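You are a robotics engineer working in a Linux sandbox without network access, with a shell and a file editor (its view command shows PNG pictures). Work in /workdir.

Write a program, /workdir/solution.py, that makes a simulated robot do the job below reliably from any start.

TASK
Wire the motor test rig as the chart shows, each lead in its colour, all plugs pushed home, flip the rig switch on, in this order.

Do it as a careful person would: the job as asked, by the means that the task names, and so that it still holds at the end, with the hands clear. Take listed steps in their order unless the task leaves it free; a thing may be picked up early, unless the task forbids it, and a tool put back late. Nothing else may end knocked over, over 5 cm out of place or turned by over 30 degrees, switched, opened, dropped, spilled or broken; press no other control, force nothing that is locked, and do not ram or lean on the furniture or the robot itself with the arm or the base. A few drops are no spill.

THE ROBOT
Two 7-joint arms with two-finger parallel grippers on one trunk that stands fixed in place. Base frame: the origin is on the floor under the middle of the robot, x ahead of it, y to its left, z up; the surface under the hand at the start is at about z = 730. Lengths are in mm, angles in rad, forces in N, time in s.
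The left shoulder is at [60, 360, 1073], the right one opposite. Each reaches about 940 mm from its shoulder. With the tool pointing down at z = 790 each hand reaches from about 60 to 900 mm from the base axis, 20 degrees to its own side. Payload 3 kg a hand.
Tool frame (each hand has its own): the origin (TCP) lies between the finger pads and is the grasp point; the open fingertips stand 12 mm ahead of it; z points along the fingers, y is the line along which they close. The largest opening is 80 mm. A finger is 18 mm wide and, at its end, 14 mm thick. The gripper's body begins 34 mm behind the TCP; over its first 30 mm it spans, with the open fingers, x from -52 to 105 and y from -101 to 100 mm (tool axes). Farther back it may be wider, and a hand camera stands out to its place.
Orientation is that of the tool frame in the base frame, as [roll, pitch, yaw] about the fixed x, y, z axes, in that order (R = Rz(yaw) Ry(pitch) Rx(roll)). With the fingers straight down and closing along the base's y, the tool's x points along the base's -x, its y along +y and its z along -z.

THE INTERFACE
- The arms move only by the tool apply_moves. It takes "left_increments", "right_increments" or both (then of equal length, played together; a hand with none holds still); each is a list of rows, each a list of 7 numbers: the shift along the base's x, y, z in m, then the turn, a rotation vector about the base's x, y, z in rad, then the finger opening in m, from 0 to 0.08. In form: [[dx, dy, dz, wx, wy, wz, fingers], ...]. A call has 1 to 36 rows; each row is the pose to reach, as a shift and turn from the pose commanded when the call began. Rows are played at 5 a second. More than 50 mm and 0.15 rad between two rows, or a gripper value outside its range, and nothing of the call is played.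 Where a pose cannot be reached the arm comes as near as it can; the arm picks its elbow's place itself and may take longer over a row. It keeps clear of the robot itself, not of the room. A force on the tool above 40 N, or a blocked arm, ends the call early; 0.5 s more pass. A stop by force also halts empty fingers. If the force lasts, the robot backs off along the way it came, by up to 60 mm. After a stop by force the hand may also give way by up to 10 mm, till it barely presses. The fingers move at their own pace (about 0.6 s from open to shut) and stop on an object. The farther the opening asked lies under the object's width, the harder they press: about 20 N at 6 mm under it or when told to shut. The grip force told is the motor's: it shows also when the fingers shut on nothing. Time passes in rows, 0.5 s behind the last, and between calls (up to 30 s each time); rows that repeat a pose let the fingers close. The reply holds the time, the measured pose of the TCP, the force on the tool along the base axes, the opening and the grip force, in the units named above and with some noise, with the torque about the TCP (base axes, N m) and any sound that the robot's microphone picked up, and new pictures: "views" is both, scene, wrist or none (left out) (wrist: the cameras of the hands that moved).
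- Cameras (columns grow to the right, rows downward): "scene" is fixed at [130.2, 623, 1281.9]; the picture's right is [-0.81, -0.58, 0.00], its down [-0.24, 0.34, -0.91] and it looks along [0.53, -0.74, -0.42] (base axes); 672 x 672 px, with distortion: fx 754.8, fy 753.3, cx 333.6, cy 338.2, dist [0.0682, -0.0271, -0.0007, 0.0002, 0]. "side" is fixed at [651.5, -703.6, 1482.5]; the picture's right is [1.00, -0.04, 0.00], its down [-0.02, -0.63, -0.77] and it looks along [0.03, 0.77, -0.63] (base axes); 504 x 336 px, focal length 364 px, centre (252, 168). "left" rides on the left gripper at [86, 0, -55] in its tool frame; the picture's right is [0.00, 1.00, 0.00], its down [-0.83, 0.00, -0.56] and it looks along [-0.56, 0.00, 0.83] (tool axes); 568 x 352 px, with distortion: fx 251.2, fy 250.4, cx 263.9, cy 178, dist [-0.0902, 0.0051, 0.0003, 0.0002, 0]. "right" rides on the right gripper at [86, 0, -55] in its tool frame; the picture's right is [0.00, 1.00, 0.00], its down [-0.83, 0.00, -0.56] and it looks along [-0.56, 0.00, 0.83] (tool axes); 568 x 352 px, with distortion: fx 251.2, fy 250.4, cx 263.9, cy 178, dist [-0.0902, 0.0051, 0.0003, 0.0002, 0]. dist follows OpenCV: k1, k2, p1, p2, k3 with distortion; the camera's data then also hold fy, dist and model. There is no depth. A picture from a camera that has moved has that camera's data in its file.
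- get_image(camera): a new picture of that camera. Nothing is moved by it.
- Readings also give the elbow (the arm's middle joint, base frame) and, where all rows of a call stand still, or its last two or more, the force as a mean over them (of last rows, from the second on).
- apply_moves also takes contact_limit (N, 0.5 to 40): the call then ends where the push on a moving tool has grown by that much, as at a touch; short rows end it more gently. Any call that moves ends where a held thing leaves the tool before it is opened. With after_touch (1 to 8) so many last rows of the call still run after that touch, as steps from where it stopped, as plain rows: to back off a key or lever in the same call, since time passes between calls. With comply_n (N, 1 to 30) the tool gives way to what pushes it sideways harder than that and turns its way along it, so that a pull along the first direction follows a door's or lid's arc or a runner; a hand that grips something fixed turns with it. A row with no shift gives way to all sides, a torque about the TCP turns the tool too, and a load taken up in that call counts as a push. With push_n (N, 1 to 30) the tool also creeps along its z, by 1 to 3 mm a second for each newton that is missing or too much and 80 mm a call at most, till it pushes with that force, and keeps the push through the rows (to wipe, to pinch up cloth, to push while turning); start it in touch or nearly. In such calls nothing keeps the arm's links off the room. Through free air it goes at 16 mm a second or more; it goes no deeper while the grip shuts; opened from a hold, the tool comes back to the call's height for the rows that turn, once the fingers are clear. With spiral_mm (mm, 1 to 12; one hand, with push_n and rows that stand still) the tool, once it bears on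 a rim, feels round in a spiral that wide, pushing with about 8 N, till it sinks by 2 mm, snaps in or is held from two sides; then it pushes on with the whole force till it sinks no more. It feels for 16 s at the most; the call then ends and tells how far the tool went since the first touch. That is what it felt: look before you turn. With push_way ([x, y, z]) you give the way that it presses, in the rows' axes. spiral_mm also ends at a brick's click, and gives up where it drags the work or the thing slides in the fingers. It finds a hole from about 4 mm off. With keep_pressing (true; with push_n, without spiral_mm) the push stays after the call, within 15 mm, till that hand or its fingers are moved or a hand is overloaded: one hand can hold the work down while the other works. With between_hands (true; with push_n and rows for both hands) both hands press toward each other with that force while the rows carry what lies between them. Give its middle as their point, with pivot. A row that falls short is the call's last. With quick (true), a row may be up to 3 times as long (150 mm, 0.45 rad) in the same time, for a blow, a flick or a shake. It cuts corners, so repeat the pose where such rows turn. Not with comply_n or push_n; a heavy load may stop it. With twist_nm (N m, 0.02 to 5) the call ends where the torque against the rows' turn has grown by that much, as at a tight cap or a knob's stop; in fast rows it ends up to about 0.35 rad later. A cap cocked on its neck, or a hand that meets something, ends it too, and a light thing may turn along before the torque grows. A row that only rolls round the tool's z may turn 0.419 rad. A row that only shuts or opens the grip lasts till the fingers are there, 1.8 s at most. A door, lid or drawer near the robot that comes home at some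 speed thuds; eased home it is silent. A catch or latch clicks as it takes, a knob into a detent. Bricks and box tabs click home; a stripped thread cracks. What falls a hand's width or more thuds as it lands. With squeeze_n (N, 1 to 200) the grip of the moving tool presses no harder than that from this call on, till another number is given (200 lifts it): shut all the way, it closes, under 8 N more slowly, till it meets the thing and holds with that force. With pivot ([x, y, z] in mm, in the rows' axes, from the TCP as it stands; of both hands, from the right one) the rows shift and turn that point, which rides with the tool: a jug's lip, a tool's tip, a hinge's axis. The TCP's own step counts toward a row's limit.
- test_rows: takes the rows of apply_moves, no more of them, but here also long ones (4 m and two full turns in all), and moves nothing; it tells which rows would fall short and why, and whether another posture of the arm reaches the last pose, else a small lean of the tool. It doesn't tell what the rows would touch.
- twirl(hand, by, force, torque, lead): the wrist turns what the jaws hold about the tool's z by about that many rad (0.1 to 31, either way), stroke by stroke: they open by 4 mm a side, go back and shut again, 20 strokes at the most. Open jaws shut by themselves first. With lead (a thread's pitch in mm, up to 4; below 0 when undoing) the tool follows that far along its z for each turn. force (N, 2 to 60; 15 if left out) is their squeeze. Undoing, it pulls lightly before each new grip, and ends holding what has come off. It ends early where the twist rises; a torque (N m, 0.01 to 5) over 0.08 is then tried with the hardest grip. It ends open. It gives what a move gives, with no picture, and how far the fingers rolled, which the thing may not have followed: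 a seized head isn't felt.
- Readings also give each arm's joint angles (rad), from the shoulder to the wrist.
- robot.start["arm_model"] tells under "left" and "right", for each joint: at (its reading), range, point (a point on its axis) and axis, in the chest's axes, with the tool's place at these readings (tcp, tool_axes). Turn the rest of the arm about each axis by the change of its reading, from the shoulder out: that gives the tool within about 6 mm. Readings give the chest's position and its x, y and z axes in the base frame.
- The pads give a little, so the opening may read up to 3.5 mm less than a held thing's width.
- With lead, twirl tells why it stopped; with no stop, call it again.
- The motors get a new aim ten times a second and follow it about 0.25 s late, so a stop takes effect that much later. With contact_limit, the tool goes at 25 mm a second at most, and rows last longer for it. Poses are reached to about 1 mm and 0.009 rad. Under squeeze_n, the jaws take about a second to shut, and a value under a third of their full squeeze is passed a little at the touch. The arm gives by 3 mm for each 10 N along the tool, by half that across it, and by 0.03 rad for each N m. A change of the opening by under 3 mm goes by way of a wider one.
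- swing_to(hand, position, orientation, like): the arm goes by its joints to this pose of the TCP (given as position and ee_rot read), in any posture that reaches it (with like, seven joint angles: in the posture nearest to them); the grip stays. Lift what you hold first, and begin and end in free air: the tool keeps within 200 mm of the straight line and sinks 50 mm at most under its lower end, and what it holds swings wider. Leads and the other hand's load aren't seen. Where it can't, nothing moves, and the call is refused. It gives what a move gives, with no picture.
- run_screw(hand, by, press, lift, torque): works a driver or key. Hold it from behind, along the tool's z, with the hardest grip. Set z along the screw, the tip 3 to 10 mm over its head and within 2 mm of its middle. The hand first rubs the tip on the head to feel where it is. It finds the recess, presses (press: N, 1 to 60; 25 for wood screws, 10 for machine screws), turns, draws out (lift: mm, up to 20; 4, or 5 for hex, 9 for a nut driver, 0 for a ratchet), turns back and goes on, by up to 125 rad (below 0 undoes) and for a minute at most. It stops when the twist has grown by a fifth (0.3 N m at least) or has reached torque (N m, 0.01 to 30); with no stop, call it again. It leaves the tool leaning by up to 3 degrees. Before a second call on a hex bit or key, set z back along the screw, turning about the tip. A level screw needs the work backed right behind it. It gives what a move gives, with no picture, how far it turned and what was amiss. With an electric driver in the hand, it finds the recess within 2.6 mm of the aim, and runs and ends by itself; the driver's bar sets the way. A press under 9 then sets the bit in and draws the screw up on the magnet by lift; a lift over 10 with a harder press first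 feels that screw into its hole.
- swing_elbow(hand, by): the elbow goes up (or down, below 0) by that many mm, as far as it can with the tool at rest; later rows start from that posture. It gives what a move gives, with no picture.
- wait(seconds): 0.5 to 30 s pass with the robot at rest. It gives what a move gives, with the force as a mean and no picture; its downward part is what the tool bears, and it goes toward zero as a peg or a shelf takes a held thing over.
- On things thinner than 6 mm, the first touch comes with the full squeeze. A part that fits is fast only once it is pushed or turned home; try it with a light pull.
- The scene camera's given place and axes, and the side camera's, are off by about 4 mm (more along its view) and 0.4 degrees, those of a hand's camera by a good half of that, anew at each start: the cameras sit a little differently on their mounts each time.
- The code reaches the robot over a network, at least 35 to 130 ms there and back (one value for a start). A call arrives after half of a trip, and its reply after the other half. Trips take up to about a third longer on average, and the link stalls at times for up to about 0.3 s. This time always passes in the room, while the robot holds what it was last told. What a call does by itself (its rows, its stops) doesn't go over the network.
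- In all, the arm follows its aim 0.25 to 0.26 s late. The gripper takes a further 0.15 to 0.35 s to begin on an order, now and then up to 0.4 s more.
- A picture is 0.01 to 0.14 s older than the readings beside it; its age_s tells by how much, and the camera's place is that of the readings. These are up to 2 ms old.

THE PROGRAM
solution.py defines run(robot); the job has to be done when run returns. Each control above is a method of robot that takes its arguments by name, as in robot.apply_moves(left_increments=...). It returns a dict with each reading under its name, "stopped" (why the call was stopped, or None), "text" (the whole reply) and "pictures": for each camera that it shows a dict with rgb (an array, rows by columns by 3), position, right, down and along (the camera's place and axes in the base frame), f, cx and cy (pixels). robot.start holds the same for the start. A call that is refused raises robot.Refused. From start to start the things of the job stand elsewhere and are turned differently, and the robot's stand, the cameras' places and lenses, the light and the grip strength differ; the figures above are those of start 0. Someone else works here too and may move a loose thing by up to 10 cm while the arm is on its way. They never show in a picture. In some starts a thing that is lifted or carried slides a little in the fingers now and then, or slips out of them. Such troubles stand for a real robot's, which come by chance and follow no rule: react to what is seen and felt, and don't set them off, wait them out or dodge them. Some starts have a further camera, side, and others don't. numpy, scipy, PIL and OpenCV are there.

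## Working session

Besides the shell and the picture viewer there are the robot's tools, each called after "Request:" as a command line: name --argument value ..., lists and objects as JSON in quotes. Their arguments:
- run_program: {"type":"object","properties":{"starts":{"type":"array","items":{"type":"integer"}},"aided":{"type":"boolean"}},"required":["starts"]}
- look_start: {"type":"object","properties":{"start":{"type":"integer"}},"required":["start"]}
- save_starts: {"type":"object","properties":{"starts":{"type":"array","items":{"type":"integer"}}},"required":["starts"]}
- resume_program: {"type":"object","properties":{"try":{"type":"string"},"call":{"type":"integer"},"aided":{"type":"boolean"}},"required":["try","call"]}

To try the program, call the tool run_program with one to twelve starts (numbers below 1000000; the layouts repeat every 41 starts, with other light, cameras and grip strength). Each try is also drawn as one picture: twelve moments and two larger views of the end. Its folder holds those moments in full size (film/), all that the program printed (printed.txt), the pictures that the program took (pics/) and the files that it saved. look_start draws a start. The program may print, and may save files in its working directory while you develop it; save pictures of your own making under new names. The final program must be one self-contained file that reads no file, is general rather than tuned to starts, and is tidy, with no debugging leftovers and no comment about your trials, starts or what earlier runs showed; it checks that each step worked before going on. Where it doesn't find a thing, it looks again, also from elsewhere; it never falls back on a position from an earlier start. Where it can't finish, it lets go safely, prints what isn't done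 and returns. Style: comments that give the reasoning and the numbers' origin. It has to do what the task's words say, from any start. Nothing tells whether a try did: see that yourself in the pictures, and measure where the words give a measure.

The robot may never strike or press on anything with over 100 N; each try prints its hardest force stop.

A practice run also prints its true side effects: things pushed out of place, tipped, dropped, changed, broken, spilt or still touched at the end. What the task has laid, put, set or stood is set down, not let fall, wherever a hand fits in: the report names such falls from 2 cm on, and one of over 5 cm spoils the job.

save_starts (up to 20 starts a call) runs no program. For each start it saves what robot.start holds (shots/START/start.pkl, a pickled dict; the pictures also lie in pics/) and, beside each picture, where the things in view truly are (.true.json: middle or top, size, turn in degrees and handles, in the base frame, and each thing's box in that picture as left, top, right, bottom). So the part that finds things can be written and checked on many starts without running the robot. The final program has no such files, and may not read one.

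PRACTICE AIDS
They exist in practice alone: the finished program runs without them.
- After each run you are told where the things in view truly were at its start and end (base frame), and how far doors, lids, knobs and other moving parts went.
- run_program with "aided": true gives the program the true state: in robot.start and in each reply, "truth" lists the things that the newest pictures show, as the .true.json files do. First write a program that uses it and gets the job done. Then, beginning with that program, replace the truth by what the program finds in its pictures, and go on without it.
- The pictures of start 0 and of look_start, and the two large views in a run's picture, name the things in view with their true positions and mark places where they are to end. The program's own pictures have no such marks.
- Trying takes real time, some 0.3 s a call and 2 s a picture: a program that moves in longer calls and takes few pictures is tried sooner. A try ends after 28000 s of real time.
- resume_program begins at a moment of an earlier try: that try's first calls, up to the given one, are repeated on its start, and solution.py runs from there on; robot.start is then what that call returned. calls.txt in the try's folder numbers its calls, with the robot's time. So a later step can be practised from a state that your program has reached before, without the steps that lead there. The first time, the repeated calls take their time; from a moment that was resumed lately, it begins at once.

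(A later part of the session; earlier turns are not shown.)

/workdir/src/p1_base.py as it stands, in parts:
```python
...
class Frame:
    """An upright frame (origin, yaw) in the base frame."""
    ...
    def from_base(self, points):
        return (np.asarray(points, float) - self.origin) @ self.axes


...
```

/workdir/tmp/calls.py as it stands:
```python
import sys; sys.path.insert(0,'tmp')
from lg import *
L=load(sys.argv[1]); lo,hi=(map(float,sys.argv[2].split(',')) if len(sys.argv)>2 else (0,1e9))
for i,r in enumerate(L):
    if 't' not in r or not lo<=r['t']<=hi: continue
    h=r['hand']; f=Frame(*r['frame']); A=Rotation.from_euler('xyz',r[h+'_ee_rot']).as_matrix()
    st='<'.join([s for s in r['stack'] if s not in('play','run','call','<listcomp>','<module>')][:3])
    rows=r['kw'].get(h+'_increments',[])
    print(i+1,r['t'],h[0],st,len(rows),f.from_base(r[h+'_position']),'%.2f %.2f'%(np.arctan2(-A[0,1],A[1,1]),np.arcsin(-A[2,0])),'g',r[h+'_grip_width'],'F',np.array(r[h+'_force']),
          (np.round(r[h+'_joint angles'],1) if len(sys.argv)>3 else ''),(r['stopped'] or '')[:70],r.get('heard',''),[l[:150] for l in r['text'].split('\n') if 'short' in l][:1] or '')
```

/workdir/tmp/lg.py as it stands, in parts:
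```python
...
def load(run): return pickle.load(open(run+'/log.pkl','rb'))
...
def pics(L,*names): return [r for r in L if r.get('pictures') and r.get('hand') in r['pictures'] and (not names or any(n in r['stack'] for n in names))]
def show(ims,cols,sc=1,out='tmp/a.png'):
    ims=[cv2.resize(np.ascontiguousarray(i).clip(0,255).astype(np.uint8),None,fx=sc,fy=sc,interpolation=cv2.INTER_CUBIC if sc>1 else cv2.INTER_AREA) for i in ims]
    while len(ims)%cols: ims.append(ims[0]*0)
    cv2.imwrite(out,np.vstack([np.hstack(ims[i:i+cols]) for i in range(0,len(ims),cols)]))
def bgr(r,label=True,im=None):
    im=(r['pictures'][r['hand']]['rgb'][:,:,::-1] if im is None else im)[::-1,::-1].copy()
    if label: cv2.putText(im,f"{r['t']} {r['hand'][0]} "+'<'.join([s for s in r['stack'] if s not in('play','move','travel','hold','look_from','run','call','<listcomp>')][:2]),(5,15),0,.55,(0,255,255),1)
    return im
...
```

```bash
cd /workdir && grep -v "note" runs/011_start25/printed.txt | cut -c1-150 | head -150
```

```text
bench 730.5 [719.91961361 -69.12120772 729.89742191]
132.6 move red left 0.5 28 [-194.3  190.    12.7   -1.1    0. ] [-342.   255.    14.7   -1.6    0. ]
  take [-0.   0.5 -0.3  0.  -0. ] 2.8
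186.0 move blue right 0.41 30 [-213.5 -184.8   12.7    1.4    0. ] [-312.  -255.    14.7    1.6    0. ]
  take [ 0.1 -0.   0.  -0.  -0. ] 2.6
234.7 move black right 0.35 31 [-252.6   51.6   12.7    1.7    0. ] [-342.   120.    14.7    1.6    0. ]
  take [ 0.8 -0.5  0.3  0.   0. ] 2.8
284.7 move yellow right 0.52 28 [-197.7 -116.8   12.7    1.4    0. ] [-342.  -120.    14.7    1.6    0. ]
  take [-0.1  0.2 -0.6 -0.  -0. ] 2.5
348.3 move green right 0.26 31 [-239.4    1.9   12.7    1.5    0. ] [-342.     0.    14.7    1.6    0. ]
  take [-1.2  0.1  0.4  0.   0. ] 3.0
468.6 move blue right 0.33 30 [-313.4 -256.1   12.7    1.5    0. ] [-312.  -255.    14.7    1.6    0. ]
  take [ 0.2 -0.2 -0.2 -0.   0. ] 2.6
617.8 wire black 1 left 0.22 0.23 0
  take [-0.6  0.  -0.1  0.  -0. ] 10.2
  push snap [ 0.1  0.1 -0.  -0.  -0. ] 10.1
657.1 wire black 3 left 0.37 0.0 -0.15
  take [-0.6 -0.1 -0.8 -0.   0. ] 10.0
  push snap [ 0.6 -0.2 -1.5  0.  -0. ] 10.0
705.0 wire yellow 4 right 0.35 0.0 0
  take [ 0.1  0.4  0.4  0.  -0. ] 10.2
  push snap [ 0.8  0.3  0.5 -0.  -0. ] 10.1
742.3 wire yellow 7 right 0.38 0.0 0.3
  take [-0.8 -1.1  0.1  0.  -0. ] 10.2
  push snap [ 1.7  0.3  0.2 -0.  -0. ] 10.2
789.7 wire red 2 left 0.19 0.0 0
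  take [-1.1  0.4 -0.8 -0.  -0. ] 10.0
  push snap [-0.6  0.  -1.1  0.  -0. ] 9.9
827.9 wire red 0 left 0.42 0.0 -0.45
  take [ 0.6 -0.  -0.1  0.  -0. ] 10.4
  push snap [-2.2  0.1 -0.2 -0.  -0. ] 10.4
875.8 wire green 8 right 0.21 0.0 0
  take [ 0.4 -0.8 -0.8 -0.  -0. ] 10.3
  push snap [ 1.2  0.2 -0.8 -0.  -0. ] 10.3
914.7 wire green 6 right 0.32 0.0 0.15
  take [ 0.1  1.4 -0.9  0.  -0. ] 10.6
  push snap [-0.6  0.2 -1.8  0.  -0. ] 10.3
958.8 wire blue 5 right 0.32 0.0 0
  take [-0.2  0.1 -0.8  0.  -0. ] 10.1
  push snap [ 0.3  0.  -0.9  0.  -0. ] 10.0
998.4 wire blue 9 right 0.82 0.0 0.45
  take [ 1.2  0.5 -0.8  0.  -0. ] 10.5
  push None [-6.2  0.5  2.1 -0.  -0. ] 10.5
1053.5 wire blue 9 right 0.44 0.0 0.3
  take [-0.2 -1.1 -0.  -0.  -0. ] 10.1
  push None [-4.5 -0.2  3.7  0.  -0. ] 10.2
1109.5 move blue right 2.12 15 [-150.3 -139.8   12.7    1.8    0. ] [-175.   -37.5   15.7    1.6    0. ]
  take [ 0.9 -0.9  2.9  0.   0. ] FAILED
1134.7 wire blue 9 right 0.31 0.0 0.15
  take [ 0.3 -0.2 -0.1  0.   0. ] 10.2
  push None [-5.6  0.   2.2  0.  -0. ] 10.2
1190.9 wire blue 9 right 0.34 0.0 -0.15
  take [-0.3  0.3 -0.9  0.   0. ] 10.3
  push None [-7.9 -0.2  2.1  0.  -0. ] 10.2
1248.9 move blue right 2.2 25 [-161.9  -89.6   12.7    1.8    0. ] [-175.    12.5   15.7    1.6    0. ]
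  take [ 0.  -0.2  2.7 -0.   0. ] FAILED
1276.0 wire blue 9 right 0.37 0.0 0.15
  take [-0.7 -0.3 -0.4 -0.   0. ] 10.3
  push None [-5.4  0.2  2.5 -0.  -0. ] 10.2
1335.2 wire blue 9 right 0.32 0.0 0
  take [ 0.1 -0.9 -0.   0.  -0. ] 10.6
  push None [-5.1  0.1  1.7  0.  -0. ] 10.5
1392.2 move blue right 2.23 25 [-164.9  -83.6   12.7    1.8    0. ] [-175.   -27.5   15.7    1.6    0. ]
  take [ 0.3 -0.5  3.   0.   0. ] FAILED
1418.1 wire blue 9 right 0.39 0.0 0
  take [-0.5 -0.3 -0.2 -0.  -0. ] 10.2
  push None [-5.7  0.2  2.1  0.  -0. ] 10.2
1475.7 wire blue 9 right 0.35 0.0 0.15
  take [-0.1  0.3 -0.9  0.  -0. ] 10.3
  push None [-7.5 -0.1  2.3 -0.  -0. ] 10.3
1532.2 move blue right 2.08 14 [-151.3 -135.8   13.     1.8    0. ] [-175.   -42.5   15.7    1.6    0. ]
  take [0.  0.9 2.7 0.  0. ] FAILED
1557.0 wire blue 9 right 0.39 0.0 0
  take [ 0.6 -0.9 -0.   0.  -0. ] 10.4
  push None [-12.9  -0.6  -6.2  -0.   -0. ] 10.1
gaps {0: np.float64(-0.5), 2: np.float64(-0.75), 1: np.float64(0.5), 3: np.float64(-1.0), 4: np.float64(-0.75), 7: np.float64(-1.0), 5: np.float64(0.2
1656.6 wire blue 9 right 0.31 0.0 0
  take [-0.2 -0.  -0.8  0.  -0. ] 10.4
  push None [-7.3  0.4  2.6 -0.  -0. ] 10.4
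1715.7 wire blue 9 right 0.33 0.0 0
  take [ 0.5  0.4 -0.8 -0.  -0. ] 10.5
  push None [-9.   0.3  2.5 -0.  -0. ] 10.5
1772.2 move blue right 2.1 14 [-151.6 -135.    12.7    1.8    0. ] [-175.   -82.5   15.7    1.6    0. ]
  take [ 0.8 -0.7  2.9  0.   0. ] FAILED
1797.5 wire blue 9 right 0.31 0.0 0
  take [-0.4 -0.2 -0.6 -0.  -0. ] 10.4
  push None [-6.4  0.3  2.4  0.  -0. ] 10.4
1855.7 wire blue 9 right 0.32 0.0 0
  take [ 0.   0.7  0.2 -0.   0. ] 10.2
  push None [-7.9  0.   2.9  0.  -0. ] 10.2
1916.1 move blue right 1.35 17 [-153.8 -116.1   12.7    1.9    0. ] [-175.   -27.5   15.7    1.6    0. ]
  take [ 1.4  1.2 -0.5  0.  -0. ] 3.2
  LOST stopped in row 4 (right hand): the force on the tool passed its limit at 48 N (the readings are from after the stop); the commanded pose is now
1959.9 wire blue 9 right 1.51 0.0 -0.45
  take [10.6  6.  51.3 -0.1 -0. ] FAILED
1987.2 wire blue 9 right 1.4 0.0 -0.45
  take [0.5 0.4 0.5 0.  0. ] 10.4
  push None [-11.4   0.    2.7  -0.   -0. ] 10.3
2069.8 move blue right 0.9 13 [-125.2 -176.6   36.     1.4    0. ] [-175.   -47.5   15.7    1.6    0. ]
  take [-0.4 -0.8 -0.1 -0.  -0. ] 2.7
2108.8 wire blue 9 right 0.34 0.0 0.15
  take [-0.3  0.9  0.1  0.   0. ] 10.1
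  push None [-4.9  0.3  2.4 -0.  -0. ] 10.1
2187.2 wire blue 9 right 0.4 0.0 0
  take [ 0.3 -0.4  0.4 -0.   0. ] 9.9
  push None [-5.3  0.5  2.7 -0.  -0. ] 9.9
2254.5 move blue right 0.66 15 [-140.6 -169.5   43.6    1.3    0. ] [-175.   -37.5   15.7    1.6    0. ]
  take [-0.1 -0.1 -0.1 -0.   0. ] 2.6
2295.0 wire blue 9 right 0.55 0.0 0
  take [-0.1  1.1  0.4 -0.  -0. ] 10.4
  push None [-4.5  0.2 -3.5 -0.  -0. ] 10.4
gaps {0: np.float64(-0.75), 2: np.float64(-0.75), 1: np.float64(0.5), 3: np.float64(-1.0), 4: np.float64(-0.75), 7: np.float64(-1.0), 5: np.float64(0.
  take [ 0.2  0.5 -0.7  0.   0. ] 10.3
  push None [ 0.9  0.1  0.2  0.  -0. ] 10.2
  take [ 0.2  0.5  0.5  0.  -0. ] 10.1
  push None [ 0.4 -0.1  1.   0.  -0. ] 10.1
2416.7 wire blue 9 right 0.49 0.0 0.15
  take [-0.6  0.5 -0.8  0.   0. ] 10.2
  push None [-7.3  0.7 -1.  -0.  -0. ] 10.1
2479.3 wire blue 9 right 0.29 0.0 0
  take [-0.2  0.3 -0.1 -0.   0. ] 10.1
  push None [-5.4  0.1 -1.3 -0.  -0. ] 10.1
2538.4 move blue right 0.42 8 [-233.3 -108.4   12.7    2.5    0. ] [-175.    28.5   15.7    1.6    0. ]
  take [-0.6 -1.1 -0.3  0.  -0. ] 2.6
  no plan blue [np.float64(1.79), np.float64(1.96)]
2602.3 move blue right 0.34 10 [-204.9   92.4   12.7    1.5    0. ] [-175.    18.5   15.7    1.6    0. ]
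  take [-0.5  0.4 -0.4 -0.  -0. ] 2.2
  no plan blue None
  no plan blue None
  no plan blue None
3098.1 move blue left 0.95 21 [-156.1   84.    48.6    4.5    0. ] [-175.    43.5   15.7    4.7    0. ]
  take [-0.2  0.  -0.4  0.   0. ] 2.2
  no plan blue [np.float64(2.59), np.float64(2.79)]
3154.6 move blue right 0.55 9 [-196.7   95.6   40.2    1.7    0. ] [-175.    23.5   15.7    1.6    0. ]
  take [ 0.5 -0.3 -0.7  0.   0. ] 2.5
3198.4 wire blue 9 right 2.16 0.0 0
  take [-0.4  0.3 10.3 -0.   0. ] FAILED
3224.8 move blue right 0.7 19 [-202.9   27.9   40.7    1.9    0. ] [-175.   -26.5   15.7    1.6    0. ]
  take [ 0.1  0.1 -0.6 -0.   0. ] 1.7
3308.4 wire blue 9 right 0.85 0.0 -0.45
  take [ 0.7  0.9 -0.7 -0.   0. ] 10.4
  push None [-7.9  0.1  0.2 -0.  -0. ] 10.3
gaps {0: np.float64(-0.75), 2: np.float64(-0.75), 1: np.float64(0.25), 3: np.float64(-0.75), 4: np.float64(-0.75), 7: np.float64(-1.25), 5: np.float64
Stopped: not all plugs could be pushed home
Not done: no plug is home in W; the rig isn't switched on.
```

View /workdir/runs/011_start25/film.png

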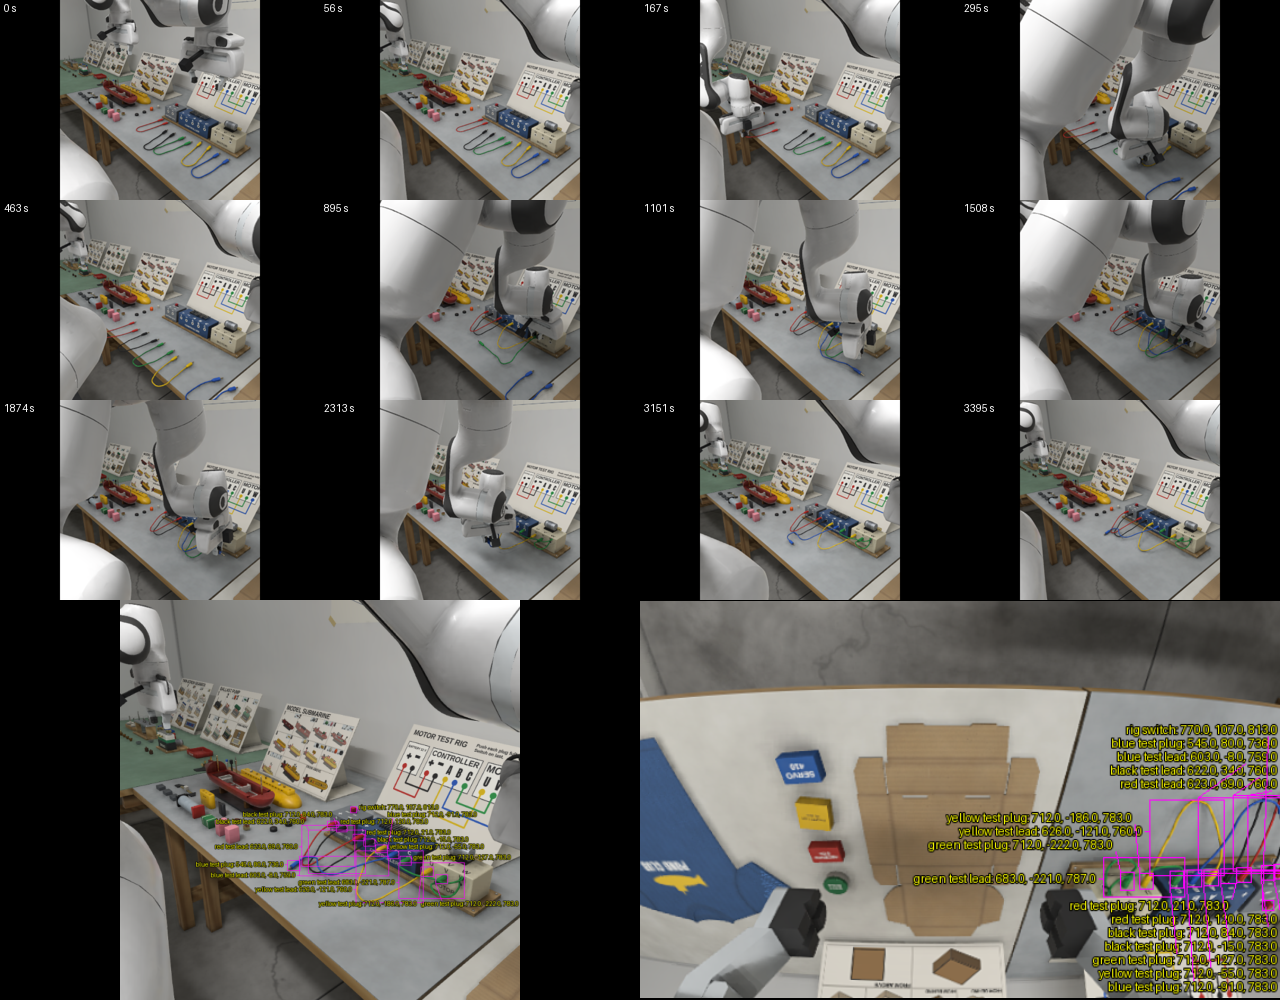

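```bash
cd /workdir && python tmp/calls.py runs/011_start25 990,1085 j | cut -c1-230; python - <<'E'
import sys; sys.path.insert(0,'tmp')
from lg import *
L=load('runs/011_start25')
for r in L:
    if 'push_home' in r['stack'] and 950<r['t']<1200:
        print(r['t'], r['text'][:900]); print([ (x['centre'],x['yaw'],x['tilt']) for x in r.get('truth',[]) if x['name']=='blue test plug']); print()
R=[r for r in pics(L,'plug_in') if 'look_from' not in r['stack'] and 900<r['t']<1260]
show([bgr(r) for r in R[:6]],2,1.2)
E
```

```text
361 991.3 r move<leave_socket<plug_in 1 [-18.4 -22.8  96.3] 0.00 0.15 g 18.2 F [-0.1  0.6 -0.3] [ 0.2  0.7  0.2  1.7 -0.3  0.6  0.6]   
362 992.4 r move<rise<travel 2 [-18.6 -22.  138.9] 0.00 0.15 g 18.2 F [ 0.1  0.8 -0.5] [ 0.2  0.6  0.2  1.7 -0.3  0.7  0.6]   
363 995.2 r move<travel<look_from 11 [-117.7 -366.   155.4] 0.00 -0.35 g 79.9 F [0.7 0.5 1.1] [-0.3  0.4  0.1  1.9 -0.1  1.1 -0.1]   
364 996.8 r move<travel<look_from 5 [-190.  -288.9  152.4] -0.00 -0.35 g 79.9 F [0.5 0.7 0. ] [-0.2  0.3  0.2  2.2 -0.1  1.   0.1]   
365 998.4 r move<travel<look_from 5 [-116.1 -216.5  154.4] -0.00 -0.35 g 79.9 F [ 1.  -0.2 -0.7] [-0.1  0.4  0.2  1.9 -0.1  1.1  0.2]   
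366 1003.5 r move<travel<look_from 16 [-145.1 -228.   103.8] -1.14 0.17 g 29.4 F [ 0.2 -0.6  0.1] [ 0.2  0.3 -0.   2.4 -0.4  0.4  1.6]   
367 1007.3 r move<take<plug_in 2 [-145.  -228.2   25.5] -1.16 0.17 g 29.4 F [ 0.4 -0.6 -0.3] [ 0.2  0.5 -0.1  2.3 -0.4  0.3  1.7]   
368 1008.3 r move<trim<take 2 [-142.3 -228.3   26.6] -1.16 0.17 g 29.4 F [-0.3  0.9 -0.4] [ 0.2  0.5 -0.1  2.3 -0.4  0.3  1.7]   
369 1009.3 r move<trim<take 2 [-143.7 -228.4   26.7] -1.16 0.17 g 29.4 F [0.4 0.7 0.6] [ 0.2  0.5 -0.1  2.3 -0.4  0.3  1.7]   
370 1011.1 r move<take<plug_in 6 [-142.2 -227.7   13.2] -1.16 0.17 g 29.4 F [0.6 0.4 0. ] [ 0.2  0.6 -0.1  2.3 -0.4  0.3  1.7]   
371 1012.7 r hold<take<plug_in 3 [-142.2 -227.7   13.2] -1.16 0.17 g 10.5 F [-0.4 -0.8 -0.5] [ 0.2  0.6 -0.1  2.3 -0.4  0.3  1.7]   
372 1016.3 r move<plug_in<wire 2 [-142.6 -227.5   89.2] -1.16 0.17 g 10.5 F [-1.2 -0.5  0.5] [ 0.2  0.4 -0.1  2.3 -0.4  0.4  1.6]   
373 1019.9 r move<plug_in<wire 15 [ -49.8 -189.2   91.4] 0.00 0.17 g 10.5 F [0.3 0.7 0. ] [-0.2  0.6  0.3  2.1 -0.5  0.4  0.5]   
374 1021.9 r move<plug_in<wire 1 [ -36.1 -188.6   59. ] 0.00 0.17 g 10.5 F [ 0.5  0.1 -0.5] [-0.1  0.7  0.3  2.  -0.5  0.4  0.5]   
375 1022.9 r move<trim<plug_in 2 [ -35.  -189.4   60.4] 0.00 0.16 g 10.5 F [ 0.7  0.9 -0.7] [-0.1  0.7  0.3  2.  -0.5  0.4  0.5]   
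376 1023.6 r hold<plug_in<wire 1 [ -34.9 -189.3   60.4] -0.00 0.16 g 10.5 F [0.3 0.2 0.3] [-0.1  0.7  0.3  2.  -0.5  0.4  0.5]   
377 1029.5 r hold<push_home<plug_in 10 [ -20.6 -188.5   63.6] -0.01 0.15 g 10.5 F [ 1.1 -0.6 -1.2] [-0.1  0.7  0.3  1.9 -0.4  0.4  0.5] stopped in row 10 (right hand): it sank and bears again, or is held fr  
378 1031.3 r move<put_back<plug_in 1 [ -50.2 -188.7   62.7] -0.01 0.14 g 10.5 F [-0.2 -1.5  0.3] [-0.1  0.6  0.3  2.  -0.5  0.4  0.5]   
379 1037.0 r move<put_back<plug_in 11 [-142.8 -226.9   91.1] -1.16 0.17 g 10.2 F [-0.5  1.4  0.1] [ 0.2  0.4 -0.1  2.3 -0.3  0.4  1.6]   
380 1040.6 r move<put_back<plug_in 2 [-142.  -229.8   14.6] -1.16 0.17 g 10.2 F [-0.4 -0.2 -0.4] [ 0.2  0.6 -0.1  2.3 -0.4  0.3  1.7]   
381 1042.2 r hold<let_go<put_back 3 [-142.1 -229.9   14.6] -1.16 0.17 g 18.3 F [-0.3  0.1 -0.8] [ 0.2  0.6 -0.1  2.3 -0.4  0.3  1.7]   
382 1045.8 r move<rise<put_back 2 [-142.9 -227.5   88.9] -1.16 0.17 g 18.3 F [-0.9  0.6 -0.2] [ 0.2  0.4 -0.   2.3 -0.4  0.4  1.6]   
383 1046.8 r move<rise<put_back 2 [-143.1 -227.5  141.5] -1.16 0.17 g 18.3 F [-0.5 -0.6  0.2] [ 0.2  0.2 -0.   2.3 -0.3  0.5  1.6]   
384 1050.3 r move<travel<look_from 15 [-100.5 -314.   154. ] -0.00 -0.35 g 79.6 F [-0.2 -0.7  0.2] [-0.2  0.5  0.2  1.9 -0.1  1.2  0. ]   
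385 1051.9 r move<travel<look_from 5 [-182.5 -239.7  154. ] -0.01 -0.35 g 79.6 F [-0.9  1.   0.6] [-0.1  0.3  0.2  2.2 -0.   1.   0.1]   
386 1053.5 r move<travel<look_from 5 [-100.9 -162.3  152. ] 0.00 -0.35 g 79.6 F [ 0.3 -0.7  0.2] [-0.1  0.5  0.3  1.8 -0.1  1.2  0.3]   
387 1058.9 r move<travel<look_from 17 [-138.6 -226.7  104. ] -1.20 0.17 g 25.0 F [-0.3  0.4 -0.1] [ 0.2  0.3 -0.1  2.3 -0.3  0.5  1.6]   
388 1062.9 r move<take<plug_in 2 [-137.9 -225.8   25.3] -1.23 0.17 g 25.0 F [ 0.2 -0.1  0. ] [ 0.2  0.6 -0.1  2.3 -0.4  0.3  1.7]   
389 1063.9 r move<trim<take 2 [-137.4 -226.3   26.7] -1.22 0.17 g 25.0 F [-0.7 -0.8  0.6] [ 0.2  0.6 -0.1  2.3 -0.4  0.3  1.7]   
390 1064.9 r move<trim<take 2 [-136.4 -227.1   26.4] -1.22 0.17 g 25.0 F [ 0.2  0.2 -0.2] [ 0.2  0.6 -0.1  2.3 -0.4  0.3  1.7]   
391 1066.7 r move<take<plug_in 6 [-137.8 -227.9   14. ] -1.22 0.17 g 25.0 F [ 0.3 -0.2  0.1] [ 0.2  0.6 -0.1  2.3 -0.4  0.3  1.7]   
392 1068.2 r hold<take<plug_in 3 [-137.6 -228.    15.1] -1.22 0.17 g 10.1 F [ 0.8 -0.4  2.2] [ 0.2  0.6 -0.1  2.3 -0.4  0.3  1.7]   
393 1071.8 r move<plug_in<wire 2 [-135.7 -228.2   88.8] -1.22 0.17 g 10.1 F [ 0.6 -1.   0.2] [ 0.2  0.4 -0.1  2.3 -0.3  0.4  1.7]   
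394 1075.6 r move<plug_in<wire 16 [ -51.3 -188.8   89.9] -0.01 0.17 g 10.2 F [ 0.3 -0.9 -0.3] [-0.1  0.6  0.3  2.1 -0.4  0.4  0.5]   
395 1077.5 r move<plug_in<wire 1 [ -33.5 -189.8   60.8] 0.01 0.17 g 10.2 F [-0.1  0.4  0.5] [-0.1  0.7  0.3  2.  -0.5  0.4  0.5]   
396 1078.5 r move<trim<plug_in 2 [ -34.3 -188.6   61.6] -0.00 0.17 g 10.2 F [-0.6 -0.3  0.3] [-0.1  0.7  0.3  2.  -0.5  0.4  0.5]   
397 1079.3 r hold<plug_in<wire 1 [ -34.3 -188.7   61.6] -0.00 0.17 g 10.2 F [0.4 0.8 0. ] [-0.1  0.7  0.3  2.  -0.5  0.4  0.5]   
987.8 t: 987.8
left_position: [428.8, 538.6, 1032.5]
left_ee_rot: [-3.14, -0.005, 3.142]
left_force: [0.2, 0.3, 0.0]
left_mean force: [-0.03, -0.13, 0.01]
left_ft_torque: [0.01, -0.02, -0.01]
left_grip_width: 79.9
left_gripper_force: 0.2
left_joint angles: [-0.312, -0.372, -0.134, 2.564, -0.061, 0.953, -0.403]
left_elbow: [19.7, 361.3, 1398.3]
right_position: [705.7, -91.1, 791.1]
right_ee_rot: [3.138, 0.148, -3.138]
right_force: [-1.9, 0.6, -0.8]
right_mean force: [-5.43, 0.41, -0.3]
right_ft_torque: [0.03, 0.0, 0.01]
right_grip_width: 10.0
right_gripper_force: 33.2
right_joint angles: [0.243, 0.803, 0.169, 1.679, -0.33, 0.55, 0.621]
right_elbow: [332.2, -278.9, 1234.2]
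right joints allow a turn about the tool's z of: [2.094, -4.712]
the right tool went since the first touch: [6.3, 0.0, 0.4]
chest position: [-0.1, 0.1, 1072.9]
chest axes: [[1.0, 0.0, 0.0], [0.0, 1.0, 0.0], [0.0, 0.0, 1.0]]
he
[([712.0, -91.0, 783.0], 90.0, 89), ([576.0, -304.0, 737.0], 0.0, 81)]

1029.5 t: 1029.5
left_position: [428.8, 538.7, 1032.3]
left_ee_rot: [-3.14, -0.005, 3.142]
left_force: [-0.1, -0.1, 0.0]
left_mean force: [-0.06, -0.02, -0.14]
left_ft_torque: [0.02, -0.02, -0.02]
left_grip_width: 79.9
left_gripper_force: 0.0
left_joint angles: [-0.312, -0.372, -0.136, 2.564, -0.061, 0.953, -0.403]
left_elbow: [19.7, 361.3, 1398.3]
right_position: [699.2, -257.6, 794.1]
right_ee_rot: [-3.14, 0.147, 3.133]
right_force: [1.1, -0.6, -1.2]
right_mean force: [-7.31, -0.25, 1.25]
right_ft_torque: [0.02, -0.08, 0.01]
right_grip_width: 10.5
right_gripper_force: 33.0
right_joint angles: [-0.126, 0.693, 0.278, 1.909, -0.45, 0.449, 0.482]
right_elbow: [325.6, -373.0, 1262.3]
right joints allow a turn about the tool's z of: [2.443, -4.538]
the right tool went since the first touch: [7.3, 0.4, 3.2]
chest position: [-0.0, 0.1, 1072.9]
chest axes: [[1.0, 0.0, 0.0], [0.0, 1.0, 0.0], [0.0, 0.0,
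[([712.0, -91.0, 783.0], 90.0, 90), ([705.0, -258.0, 787.0], 88.0, 77)]

1085.5 t: 1085.5
left_position: [428.6, 538.6, 1032.1]
left_ee_rot: [-3.14, -0.005, 3.142]
left_force: [1.1, -0.1, -0.1]
left_mean force: [0.13, 0.03, -0.07]
left_ft_torque: [0.03, 0.02, -0.02]
left_grip_width: 79.9
left_gripper_force: 0.1
left_joint angles: [-0.312, -0.372, -0.136, 2.564, -0.061, 0.953, -0.403]
left_elbow: [19.7, 361.3, 1398.3]
right_position: [700.9, -258.3, 795.7]
right_ee_rot: [3.136, 0.15, -3.14]
right_force: [-0.6, 0.8, -0.1]
right_mean force: [-7.16, -0.2, 0.95]
right_ft_torque: [-0.01, -0.08, 0.01]
right_grip_width: 10.2
right_gripper_force: 33.7
right_joint angles: [-0.138, 0.695, 0.286, 1.909, -0.447, 0.445, 0.464]
right_elbow: [324.4, -374.8, 1267.1]
right joints allow a turn about the tool's z of: [2.443, -4.538]
the right tool went since the first touch: [8.1, -1.1, 3.4]
chest position: [-0.1, 0.1, 1072.9]
chest axes: [[1.0, 0.0, 0.0], [0.0, 1.0, 0.0], [0.0, 0.0, 1
[([712.0, -91.0, 783.0], 90.0, 90), ([706.0, -258.0, 787.0], 90.0, 78)]

1166.9 t: 1166.9
left_position: [428.7, 538.5, 1032.2]
left_ee_rot: [-3.14, -0.005, 3.142]
left_force: [0.3, -0.3, -0.8]
left_mean force: [0.06, -0.02, 0.01]
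left_ft_torque: [-0.03, 0.05, 0.0]
left_grip_width: 79.9
left_gripper_force: 0.0
left_joint angles: [-0.311, -0.372, -0.136, 2.564, -0.061, 0.953, -0.403]
left_elbow: [19.7, 361.3, 1398.3]
right_position: [699.8, -258.1, 794.2]
right_ee_rot: [-3.14, 0.157, -3.14]
right_force: [-0.2, 1.2, -0.7]
right_mean force: [-7.27, -0.05, 1.09]
right_ft_torque: [0.02, -0.08, -0.03]
right_grip_width: 10.2
right_gripper_force: 32.5
right_joint angles: [-0.099, 0.686, 0.248, 1.918, -0.421, 0.428, 0.456]
right_elbow: [322.6, -368.5, 1265.9]
right joints allow a turn about the tool's z of: [2.443, -4.538]
the right tool went since the first touch: [8.1, 0.2, 4.6]
chest position: [-0.0, 0.1, 1072.9]
chest axes: [[1.0, 0.0, -0.0001], [0.0, 1.0, 0.0], [0.0001,
[([712.0, -91.0, 783.0], 90.0, 90), ([706.0, -258.0, 787.0], 90.0, 78)]
```

View /workdir/tmp/a.png

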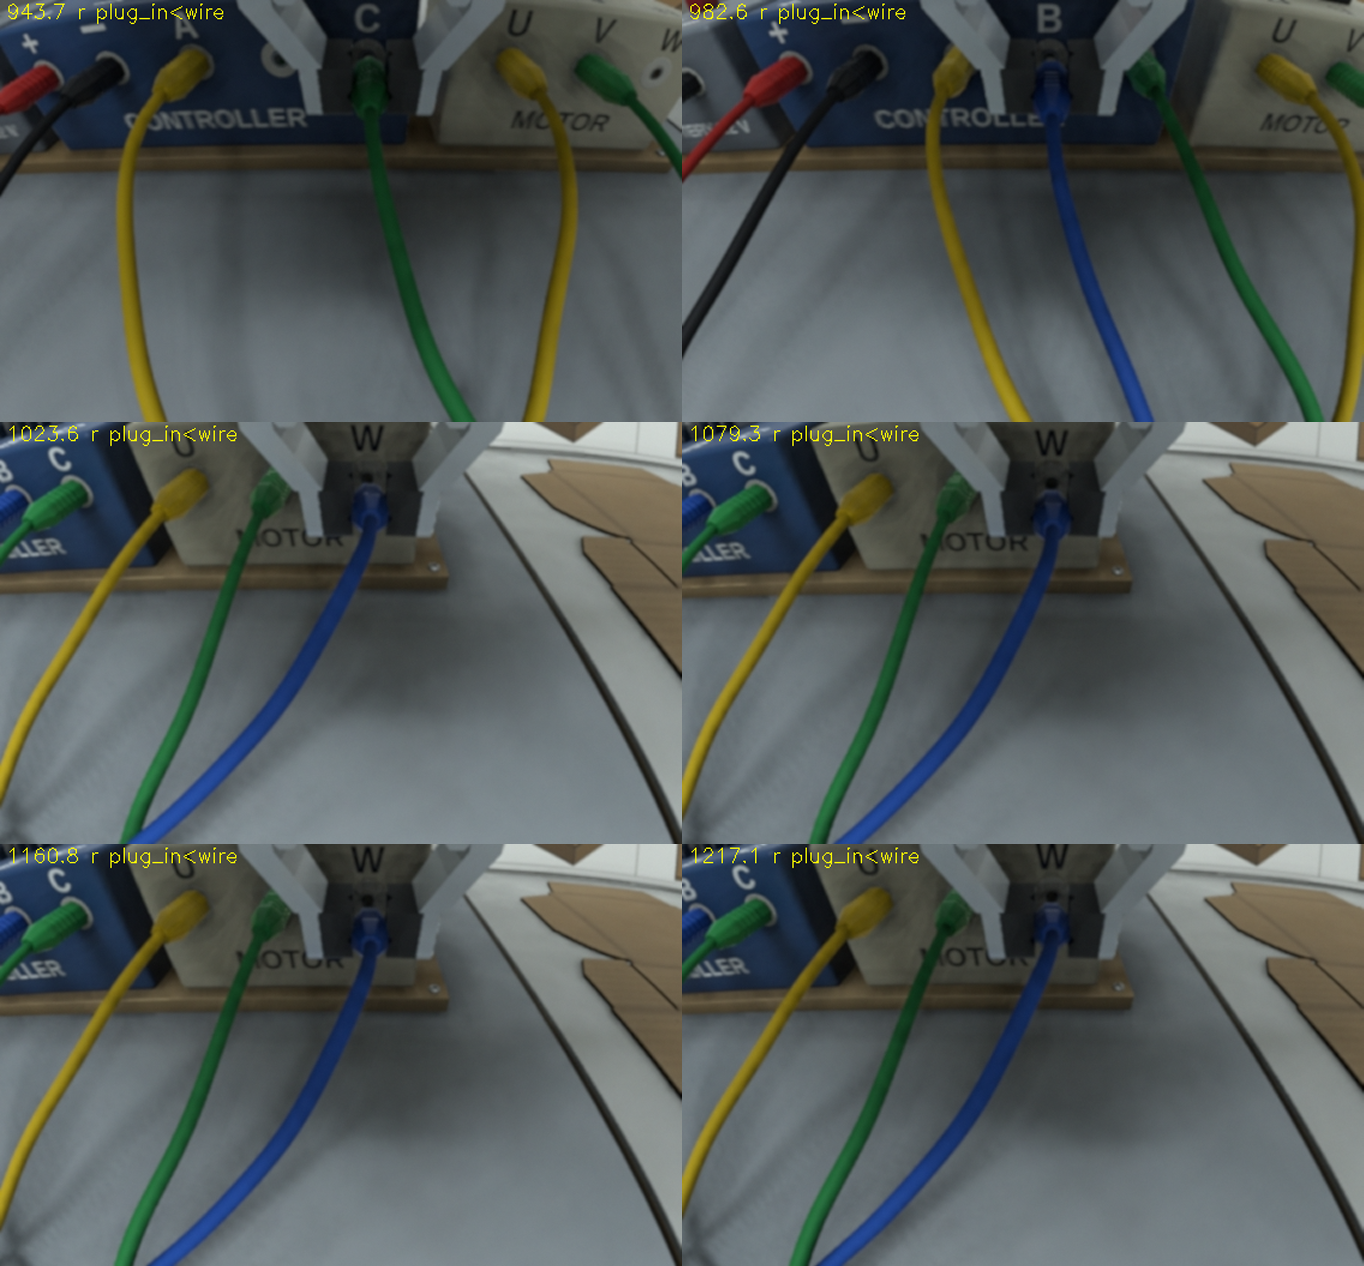

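```bash
cd /workdir && cat > tmp/inhand.py <<'E'
import sys; sys.path.insert(0,'tmp')
from lg import *
from p5_plan import *
def held(r):
    f=Frame(*r['frame']); h=r['hand']; tcp=f.from_base(r[h+'_position'])
    c=[(np.linalg.norm(f.from_base(x['centre'])-tcp),x) for x in r['truth'] if x['name'].endswith('test plug')]
    d,x=min(c,key=lambda c:c[0]); return x['name'].split()[0],f.from_base(x['centre'])-tcp,x['yaw'],x['tilt'],x
if __name__=='__main__':
  for run in sys.argv[1:]:
    L=load(run)
    for i,r in enumerate(L):
        if 'push_home' in r['stack'] and 'plug_in' in r['stack']:
            k=max(j for j in range(i) if 'take' in L[j]['stack'])
            a,b,c,d=held(L[k-1]),held(L[k]),held(L[i-1]),held(r)
            went=[l.split(':')[1] for l in r['text'].split('\n') if 'since the first' in l]
            print(r['t'],a[0],'tilt',a[3],b[3],c[3],d[3],'yaw',c[2],'rel',c[1],d[1],r.get('heard'),went,r[r['hand']+'_ft_torque'],(r['stopped'] or '')[32:70])
    print(a[4])
E
python tmp/inhand.py runs/011_start2 runs/011_start25 | cut -c1-220
```

```text
500.4 yellow tilt 90 89 90 89 yaw 90.0 rel [ 7.1 -0.  -8.4] [ 6.6 -0.2 -8.4] snap [' [6.1, -0.1, 0.2]'] [-0.02, -0.03, 0.02] t sank and bears again, or is held fro
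545.5 yellow tilt 90 91 104 101 yaw 91.0 rel [ 7.5 -0.3 -8.6] [ 7.1 -0.2 -9.3] None [' [8.2, 1.9, -3.1]'] [0.01, 0.02, 0.02] t sank and bears again, or is held fro
603.0 yellow tilt 90 90 90 89 yaw 89.0 rel [ 8.3  0.4 -8.8] [ 9.  -0.2 -9.5] snap [' [14.2, 1.0, 1.2]'] [-0.02, 0.04, 0.01] t sank and bears again, or is held fro
700.8 black tilt 90 90 90 89 yaw 91.0 rel [ 8.5  0.3 -8.4] [ 7.5 -0.1 -8.2] snap [' [6.1, -0.1, 0.2]'] [-0.02, -0.01, -0.01] t sank and bears again, or is held fro
784.7 black tilt 88 89 89 88 yaw 90.0 rel [ 7.8 -0.3 -8.5] [ 7.5 -0.2 -8.5] snap [' [13.2, -0.3, 0.5]'] [-0.01, -0.06, 0.02] t sank and bears again, or is held fro
826.3 red tilt 90 92 92 91 yaw 90.0 rel [ 5.6 -0.  -6.3] [ 5.  -0.4 -6.8] snap [' [14.8, 0.1, -1.5]'] [0.02, 0.05, 0.01] it sank and bears again, or is held fr
876.5 red tilt 90 90 90 89 yaw 91.0 rel [ 6.8 -0.  -8.5] [ 6.1 -0.2 -8.9] snap [' [6.3, 0.0, 0.2]'] [0.03, -0.03, 0.01] it sank and bears again, or is held fr
921.0 blue tilt 90 90 90 92 yaw 90.0 rel [ 7.3  0.4 -8.7] [ 6.6 -0.5 -7.7] snap [' [8.4, 0.0, 1.1]'] [-0.02, 0.07, 0.02] t sank and bears again, or is held fro
971.1 blue tilt 90 90 89 89 yaw 90.0 rel [ 6.8 -0.5 -7.9] [ 6.8 -0.  -8. ] snap [' [13.6, 0.2, 0.7]'] [0.0, -0.01, -0.02] t sank and bears again, or is held fro
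1008.6 green tilt 90 91 91 90 yaw 90.0 rel [ 7.7  0.4 -7.4] [ 7.8 -0.2 -8.2] snap [' [6.2, -0.1, 0.5]'] [-0.03, 0.0, 0.01] t sank and bears again, or is held fro
1100.7 green tilt 90 90 90 90 yaw 90.0 rel [ 8.3 -0.  -7.8] [ 8.6 -0.3 -8.4] snap [' [6.4, 0.2, 0.3]'] [-0.02, 0.0, 0.0] it sank and bears again, or is held fr
{'name': 'green test plug', 'centre': [365.0, 67.0, 736.0], 'size': [11.0, 11.0, 45.0], 'yaw': -164.0, 'tilt': 90, 'foot_top_z': [729.0, 743.0]}
647.7 black tilt 90 90 90 89 yaw 90.0 rel [ 7.3 -0.3 -8.4] [ 6.4  0.  -9. ] snap [' [6.0, 0.1, 0.3]'] [0.01, -0.04, 0.0] t sank and bears again, or is held fro
688.4 black tilt 90 92 91 90 yaw 90.0 rel [ 6.2  0.3 -6.9] [ 6.9  0.3 -7.5] snap [' [6.2, -0.2, 0.4]'] [0.0, 0.0, 0.05] t sank and bears again, or is held fro
732.1 yellow tilt 90 90 90 89 yaw 90.0 rel [ 6.2  0.2 -9.2] [ 5.7 -0.2 -9.5] snap [' [6.0, 0.1, 0.3]'] [-0.02, 0.0, -0.02] it sank and bears again, or is held fr
772.4 yellow tilt 90 90 89 89 yaw 90.0 rel [ 5.7 -0.3 -8.4] [ 4.9 -0.2 -9.2] snap [' [6.1, 0.0, 0.1]'] [-0.01, -0.08, 0.02] it sank and bears again, or is held fr
817.5 red tilt 90 90 90 90 yaw 90.0 rel [ 8.3  0.4 -8.2] [ 7.1  0.1 -7.9] snap [' [5.9, -0.2, 0.2]'] [0.02, -0.03, -0.01] t sank and bears again, or is held fro
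858.4 red tilt 90 90 90 90 yaw 89.0 rel [ 9.5 -0.2 -9. ] [ 8.7  0.  -8.8] snap [' [6.1, 0.1, 0.3]'] [-0.01, -0.03, 0.02] t sank and bears again, or is held fro
904.8 green tilt 90 90 91 90 yaw 89.0 rel [ 6.5 -0.2 -8.1] [ 5.4 -0.1 -8.2] snap [' [6.2, 0.0, 0.4]'] [-0.02, -0.04, 0.0] it sank and bears again, or is held fr
948.6 green tilt 90 89 89 90 yaw 90.0 rel [ 8.  -0.4 -7.2] [ 8.2 -0.1 -7.2] snap [' [6.9, 0.1, -0.9]'] [-0.02, -0.02, -0.01] it sank and bears again, or is held fr
987.8 blue tilt 90 90 90 89 yaw 90.0 rel [ 6.4 -0.4 -7.5] [ 6.3  0.1 -8.1] snap [' [6.3, 0.0, 0.4]'] [0.03, 0.0, 0.01] it sank and bears again, or is held fr
1029.5 blue tilt 81 78 78 77 yaw 89.0 rel [ 6.1 -0.6 -6.9] [ 5.8 -0.4 -7.1] None [' [7.3, 0.4, 3.2]'] [0.02, -0.08, 0.01] it sank and bears again, or is held fr
1085.5 blue tilt 79 79 79 78 yaw 90.0 rel [ 5.5 -0.2 -9.1] [ 5.1  0.3 -8.7] None [' [8.1, -1.1, 3.4]'] [-0.01, -0.08, 0.01] it sank and bears again, or is held fr
1166.9 blue tilt 79 79 79 78 yaw 90.0 rel [ 6.   0.3 -7.5] [ 6.2  0.1 -7.2] None [' [8.1, 0.2, 4.6]'] [0.02, -0.08, -0.03] it sank and bears again, or is held fr
1225.2 blue tilt 77 77 76 75 yaw 90.0 rel [ 7.7 -0.3 -6.2] [ 7.5  0.3 -6.1] None [' [7.5, -0.9, 5.0]'] [0.02, -0.11, -0.04] it sank and bears again, or is held fr
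1311.3 blue tilt 79 78 77 77 yaw 89.0 rel [ 5.5  0.  -7.1] [ 6.  -0.1 -7.5] None [' [7.6, -0.5, 4.6]'] [0.02, -0.09, 0.02] it sank and bears again, or is held fr
1368.1 blue tilt 77 80 80 79 yaw 89.0 rel [ 5.4 -0.2 -6.6] [ 5.7  0.  -6.7] None [' [7.7, -0.1, 2.4]'] [0.02, -0.17, 0.01] it sank and bears again, or is held fr
1451.2 blue tilt 78 78 79 78 yaw 90.0 rel [ 6.7 -0.4 -7.3] [ 6.3 -0.1 -7.1] None [' [8.1, -1.0, 3.4]'] [0.0, -0.18, 0.02] it sank and bears again, or is held fr
1508.3 blue tilt 78 77 78 77 yaw 90.0 rel [ 7.9 -0.3 -6.9] [ 7.1  0.2 -7.3] None [' [7.5, -0.1, 4.4]'] [0.05, -0.09, -0.04] it sank and bears again, or is held fr
1601.8 blue tilt 76 76 76 77 yaw 89.0 rel [ 6.  -0.3 -7.7] [ 5.5 -0.3 -6.8] None [' [0.0, -1.0, -3.7]'] [-0.02, 0.08, -0.03] 
1692.1 blue tilt 75 75 75 74 yaw 89.0 rel [ 6.3  0.2 -6.3] [ 5.9 -0.3 -6.6] None [' [6.3, 0.0, 5.0]'] [-0.02, -0.04, 0.01] it sank and bears again, or is held fr
1748.7 blue tilt 75 75 75 75 yaw 89.0 rel [ 7.2 -0.1 -5.6] [ 6.6 -0.2 -6.5] None [' [5.2, 0.4, 5.0]'] [0.01, -0.04, -0.03] it sank and bears again, or is held fr
1831.7 blue tilt 76 76 76 76 yaw 89.0 rel [ 6.6  0.2 -6.4] [ 6.  -0.2 -6.4] None [' [7.0, -0.3, 4.8]'] [0.04, -0.04, 0.01] it sank and bears again, or is held fr
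1892.6 blue tilt 75 76 77 76 yaw 89.0 rel [ 7.1  0.1 -6.7] [ 7.5  0.1 -6.9] None [' [6.6, -0.5, 6.1]'] [0.04, -0.06, 0.04] it sank and bears again, or is held fr
2039.5 blue tilt 76 75 75 78 yaw 104.0 rel [ 8.4 -0.5 -8.2] [ 8.   0.1 -7.7] None [' [4.6, -0.1, 5.2]'] [-0.02, 0.02, -0.07] 
2158.4 blue tilt 90 89 89 85 yaw -106.0 rel [ 8.  -0.3 -9.2] [ 6.5 -0.2 -9.4] None [' [4.9, 0.4, 2.3]'] [-0.03, -0.02, 0.01] 
2227.8 blue tilt 90 90 89 85 yaw -150.0 rel [ 8.  -0.4 -9.2] [ 6.9 -0.4 -9.7] None [' [2.2, 0.6, 2.4]'] [-0.04, -0.13, -0.06] it sank and bears again, or is held fr
2323.2 blue tilt 99 98 98 96 yaw -8.0 rel [ 5.3 -0.4 -7.2] [ 5.1 -0.1 -7.5] None [' [7.8, -0.4, -0.8]'] [0.01, 0.06, 0.01] it sank and bears again, or is held fr
2451.4 blue tilt 93 90 90 89 yaw 90.0 rel [ 8.3 -0.2 -7.7] [ 8.9 -0.6 -8. ] None [' [12.3, 0.0, 0.7]'] [0.0, -0.05, -0.01] it sank and bears again, or is held fr
2510.8 blue tilt 92 93 92 91 yaw 87.0 rel [ 7.1  0.4 -8. ] [ 6.   0.  -7.7] None [' [12.0, -0.2, 0.3]'] [-0.02, 0.03, 0.01] it sank and bears again, or is held fr
3352.1 blue tilt 90 90 90 89 yaw -90.0 rel [10.   0.7 -8.8] [ 9.5  0.  -9.2] None [' [12.5, -0.8, 0.9]'] [-0.01, 0.02, 0.0] it sank and bears again, or is held fr
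{'name': 'blue test plug', 'centre': [546.0, 81.0, 736.0], 'size': [11.0, 11.0, 45.0], 'yaw': 123.0, 'tilt': 90, 'foot_top_z': [728.0, 744.0]}
```

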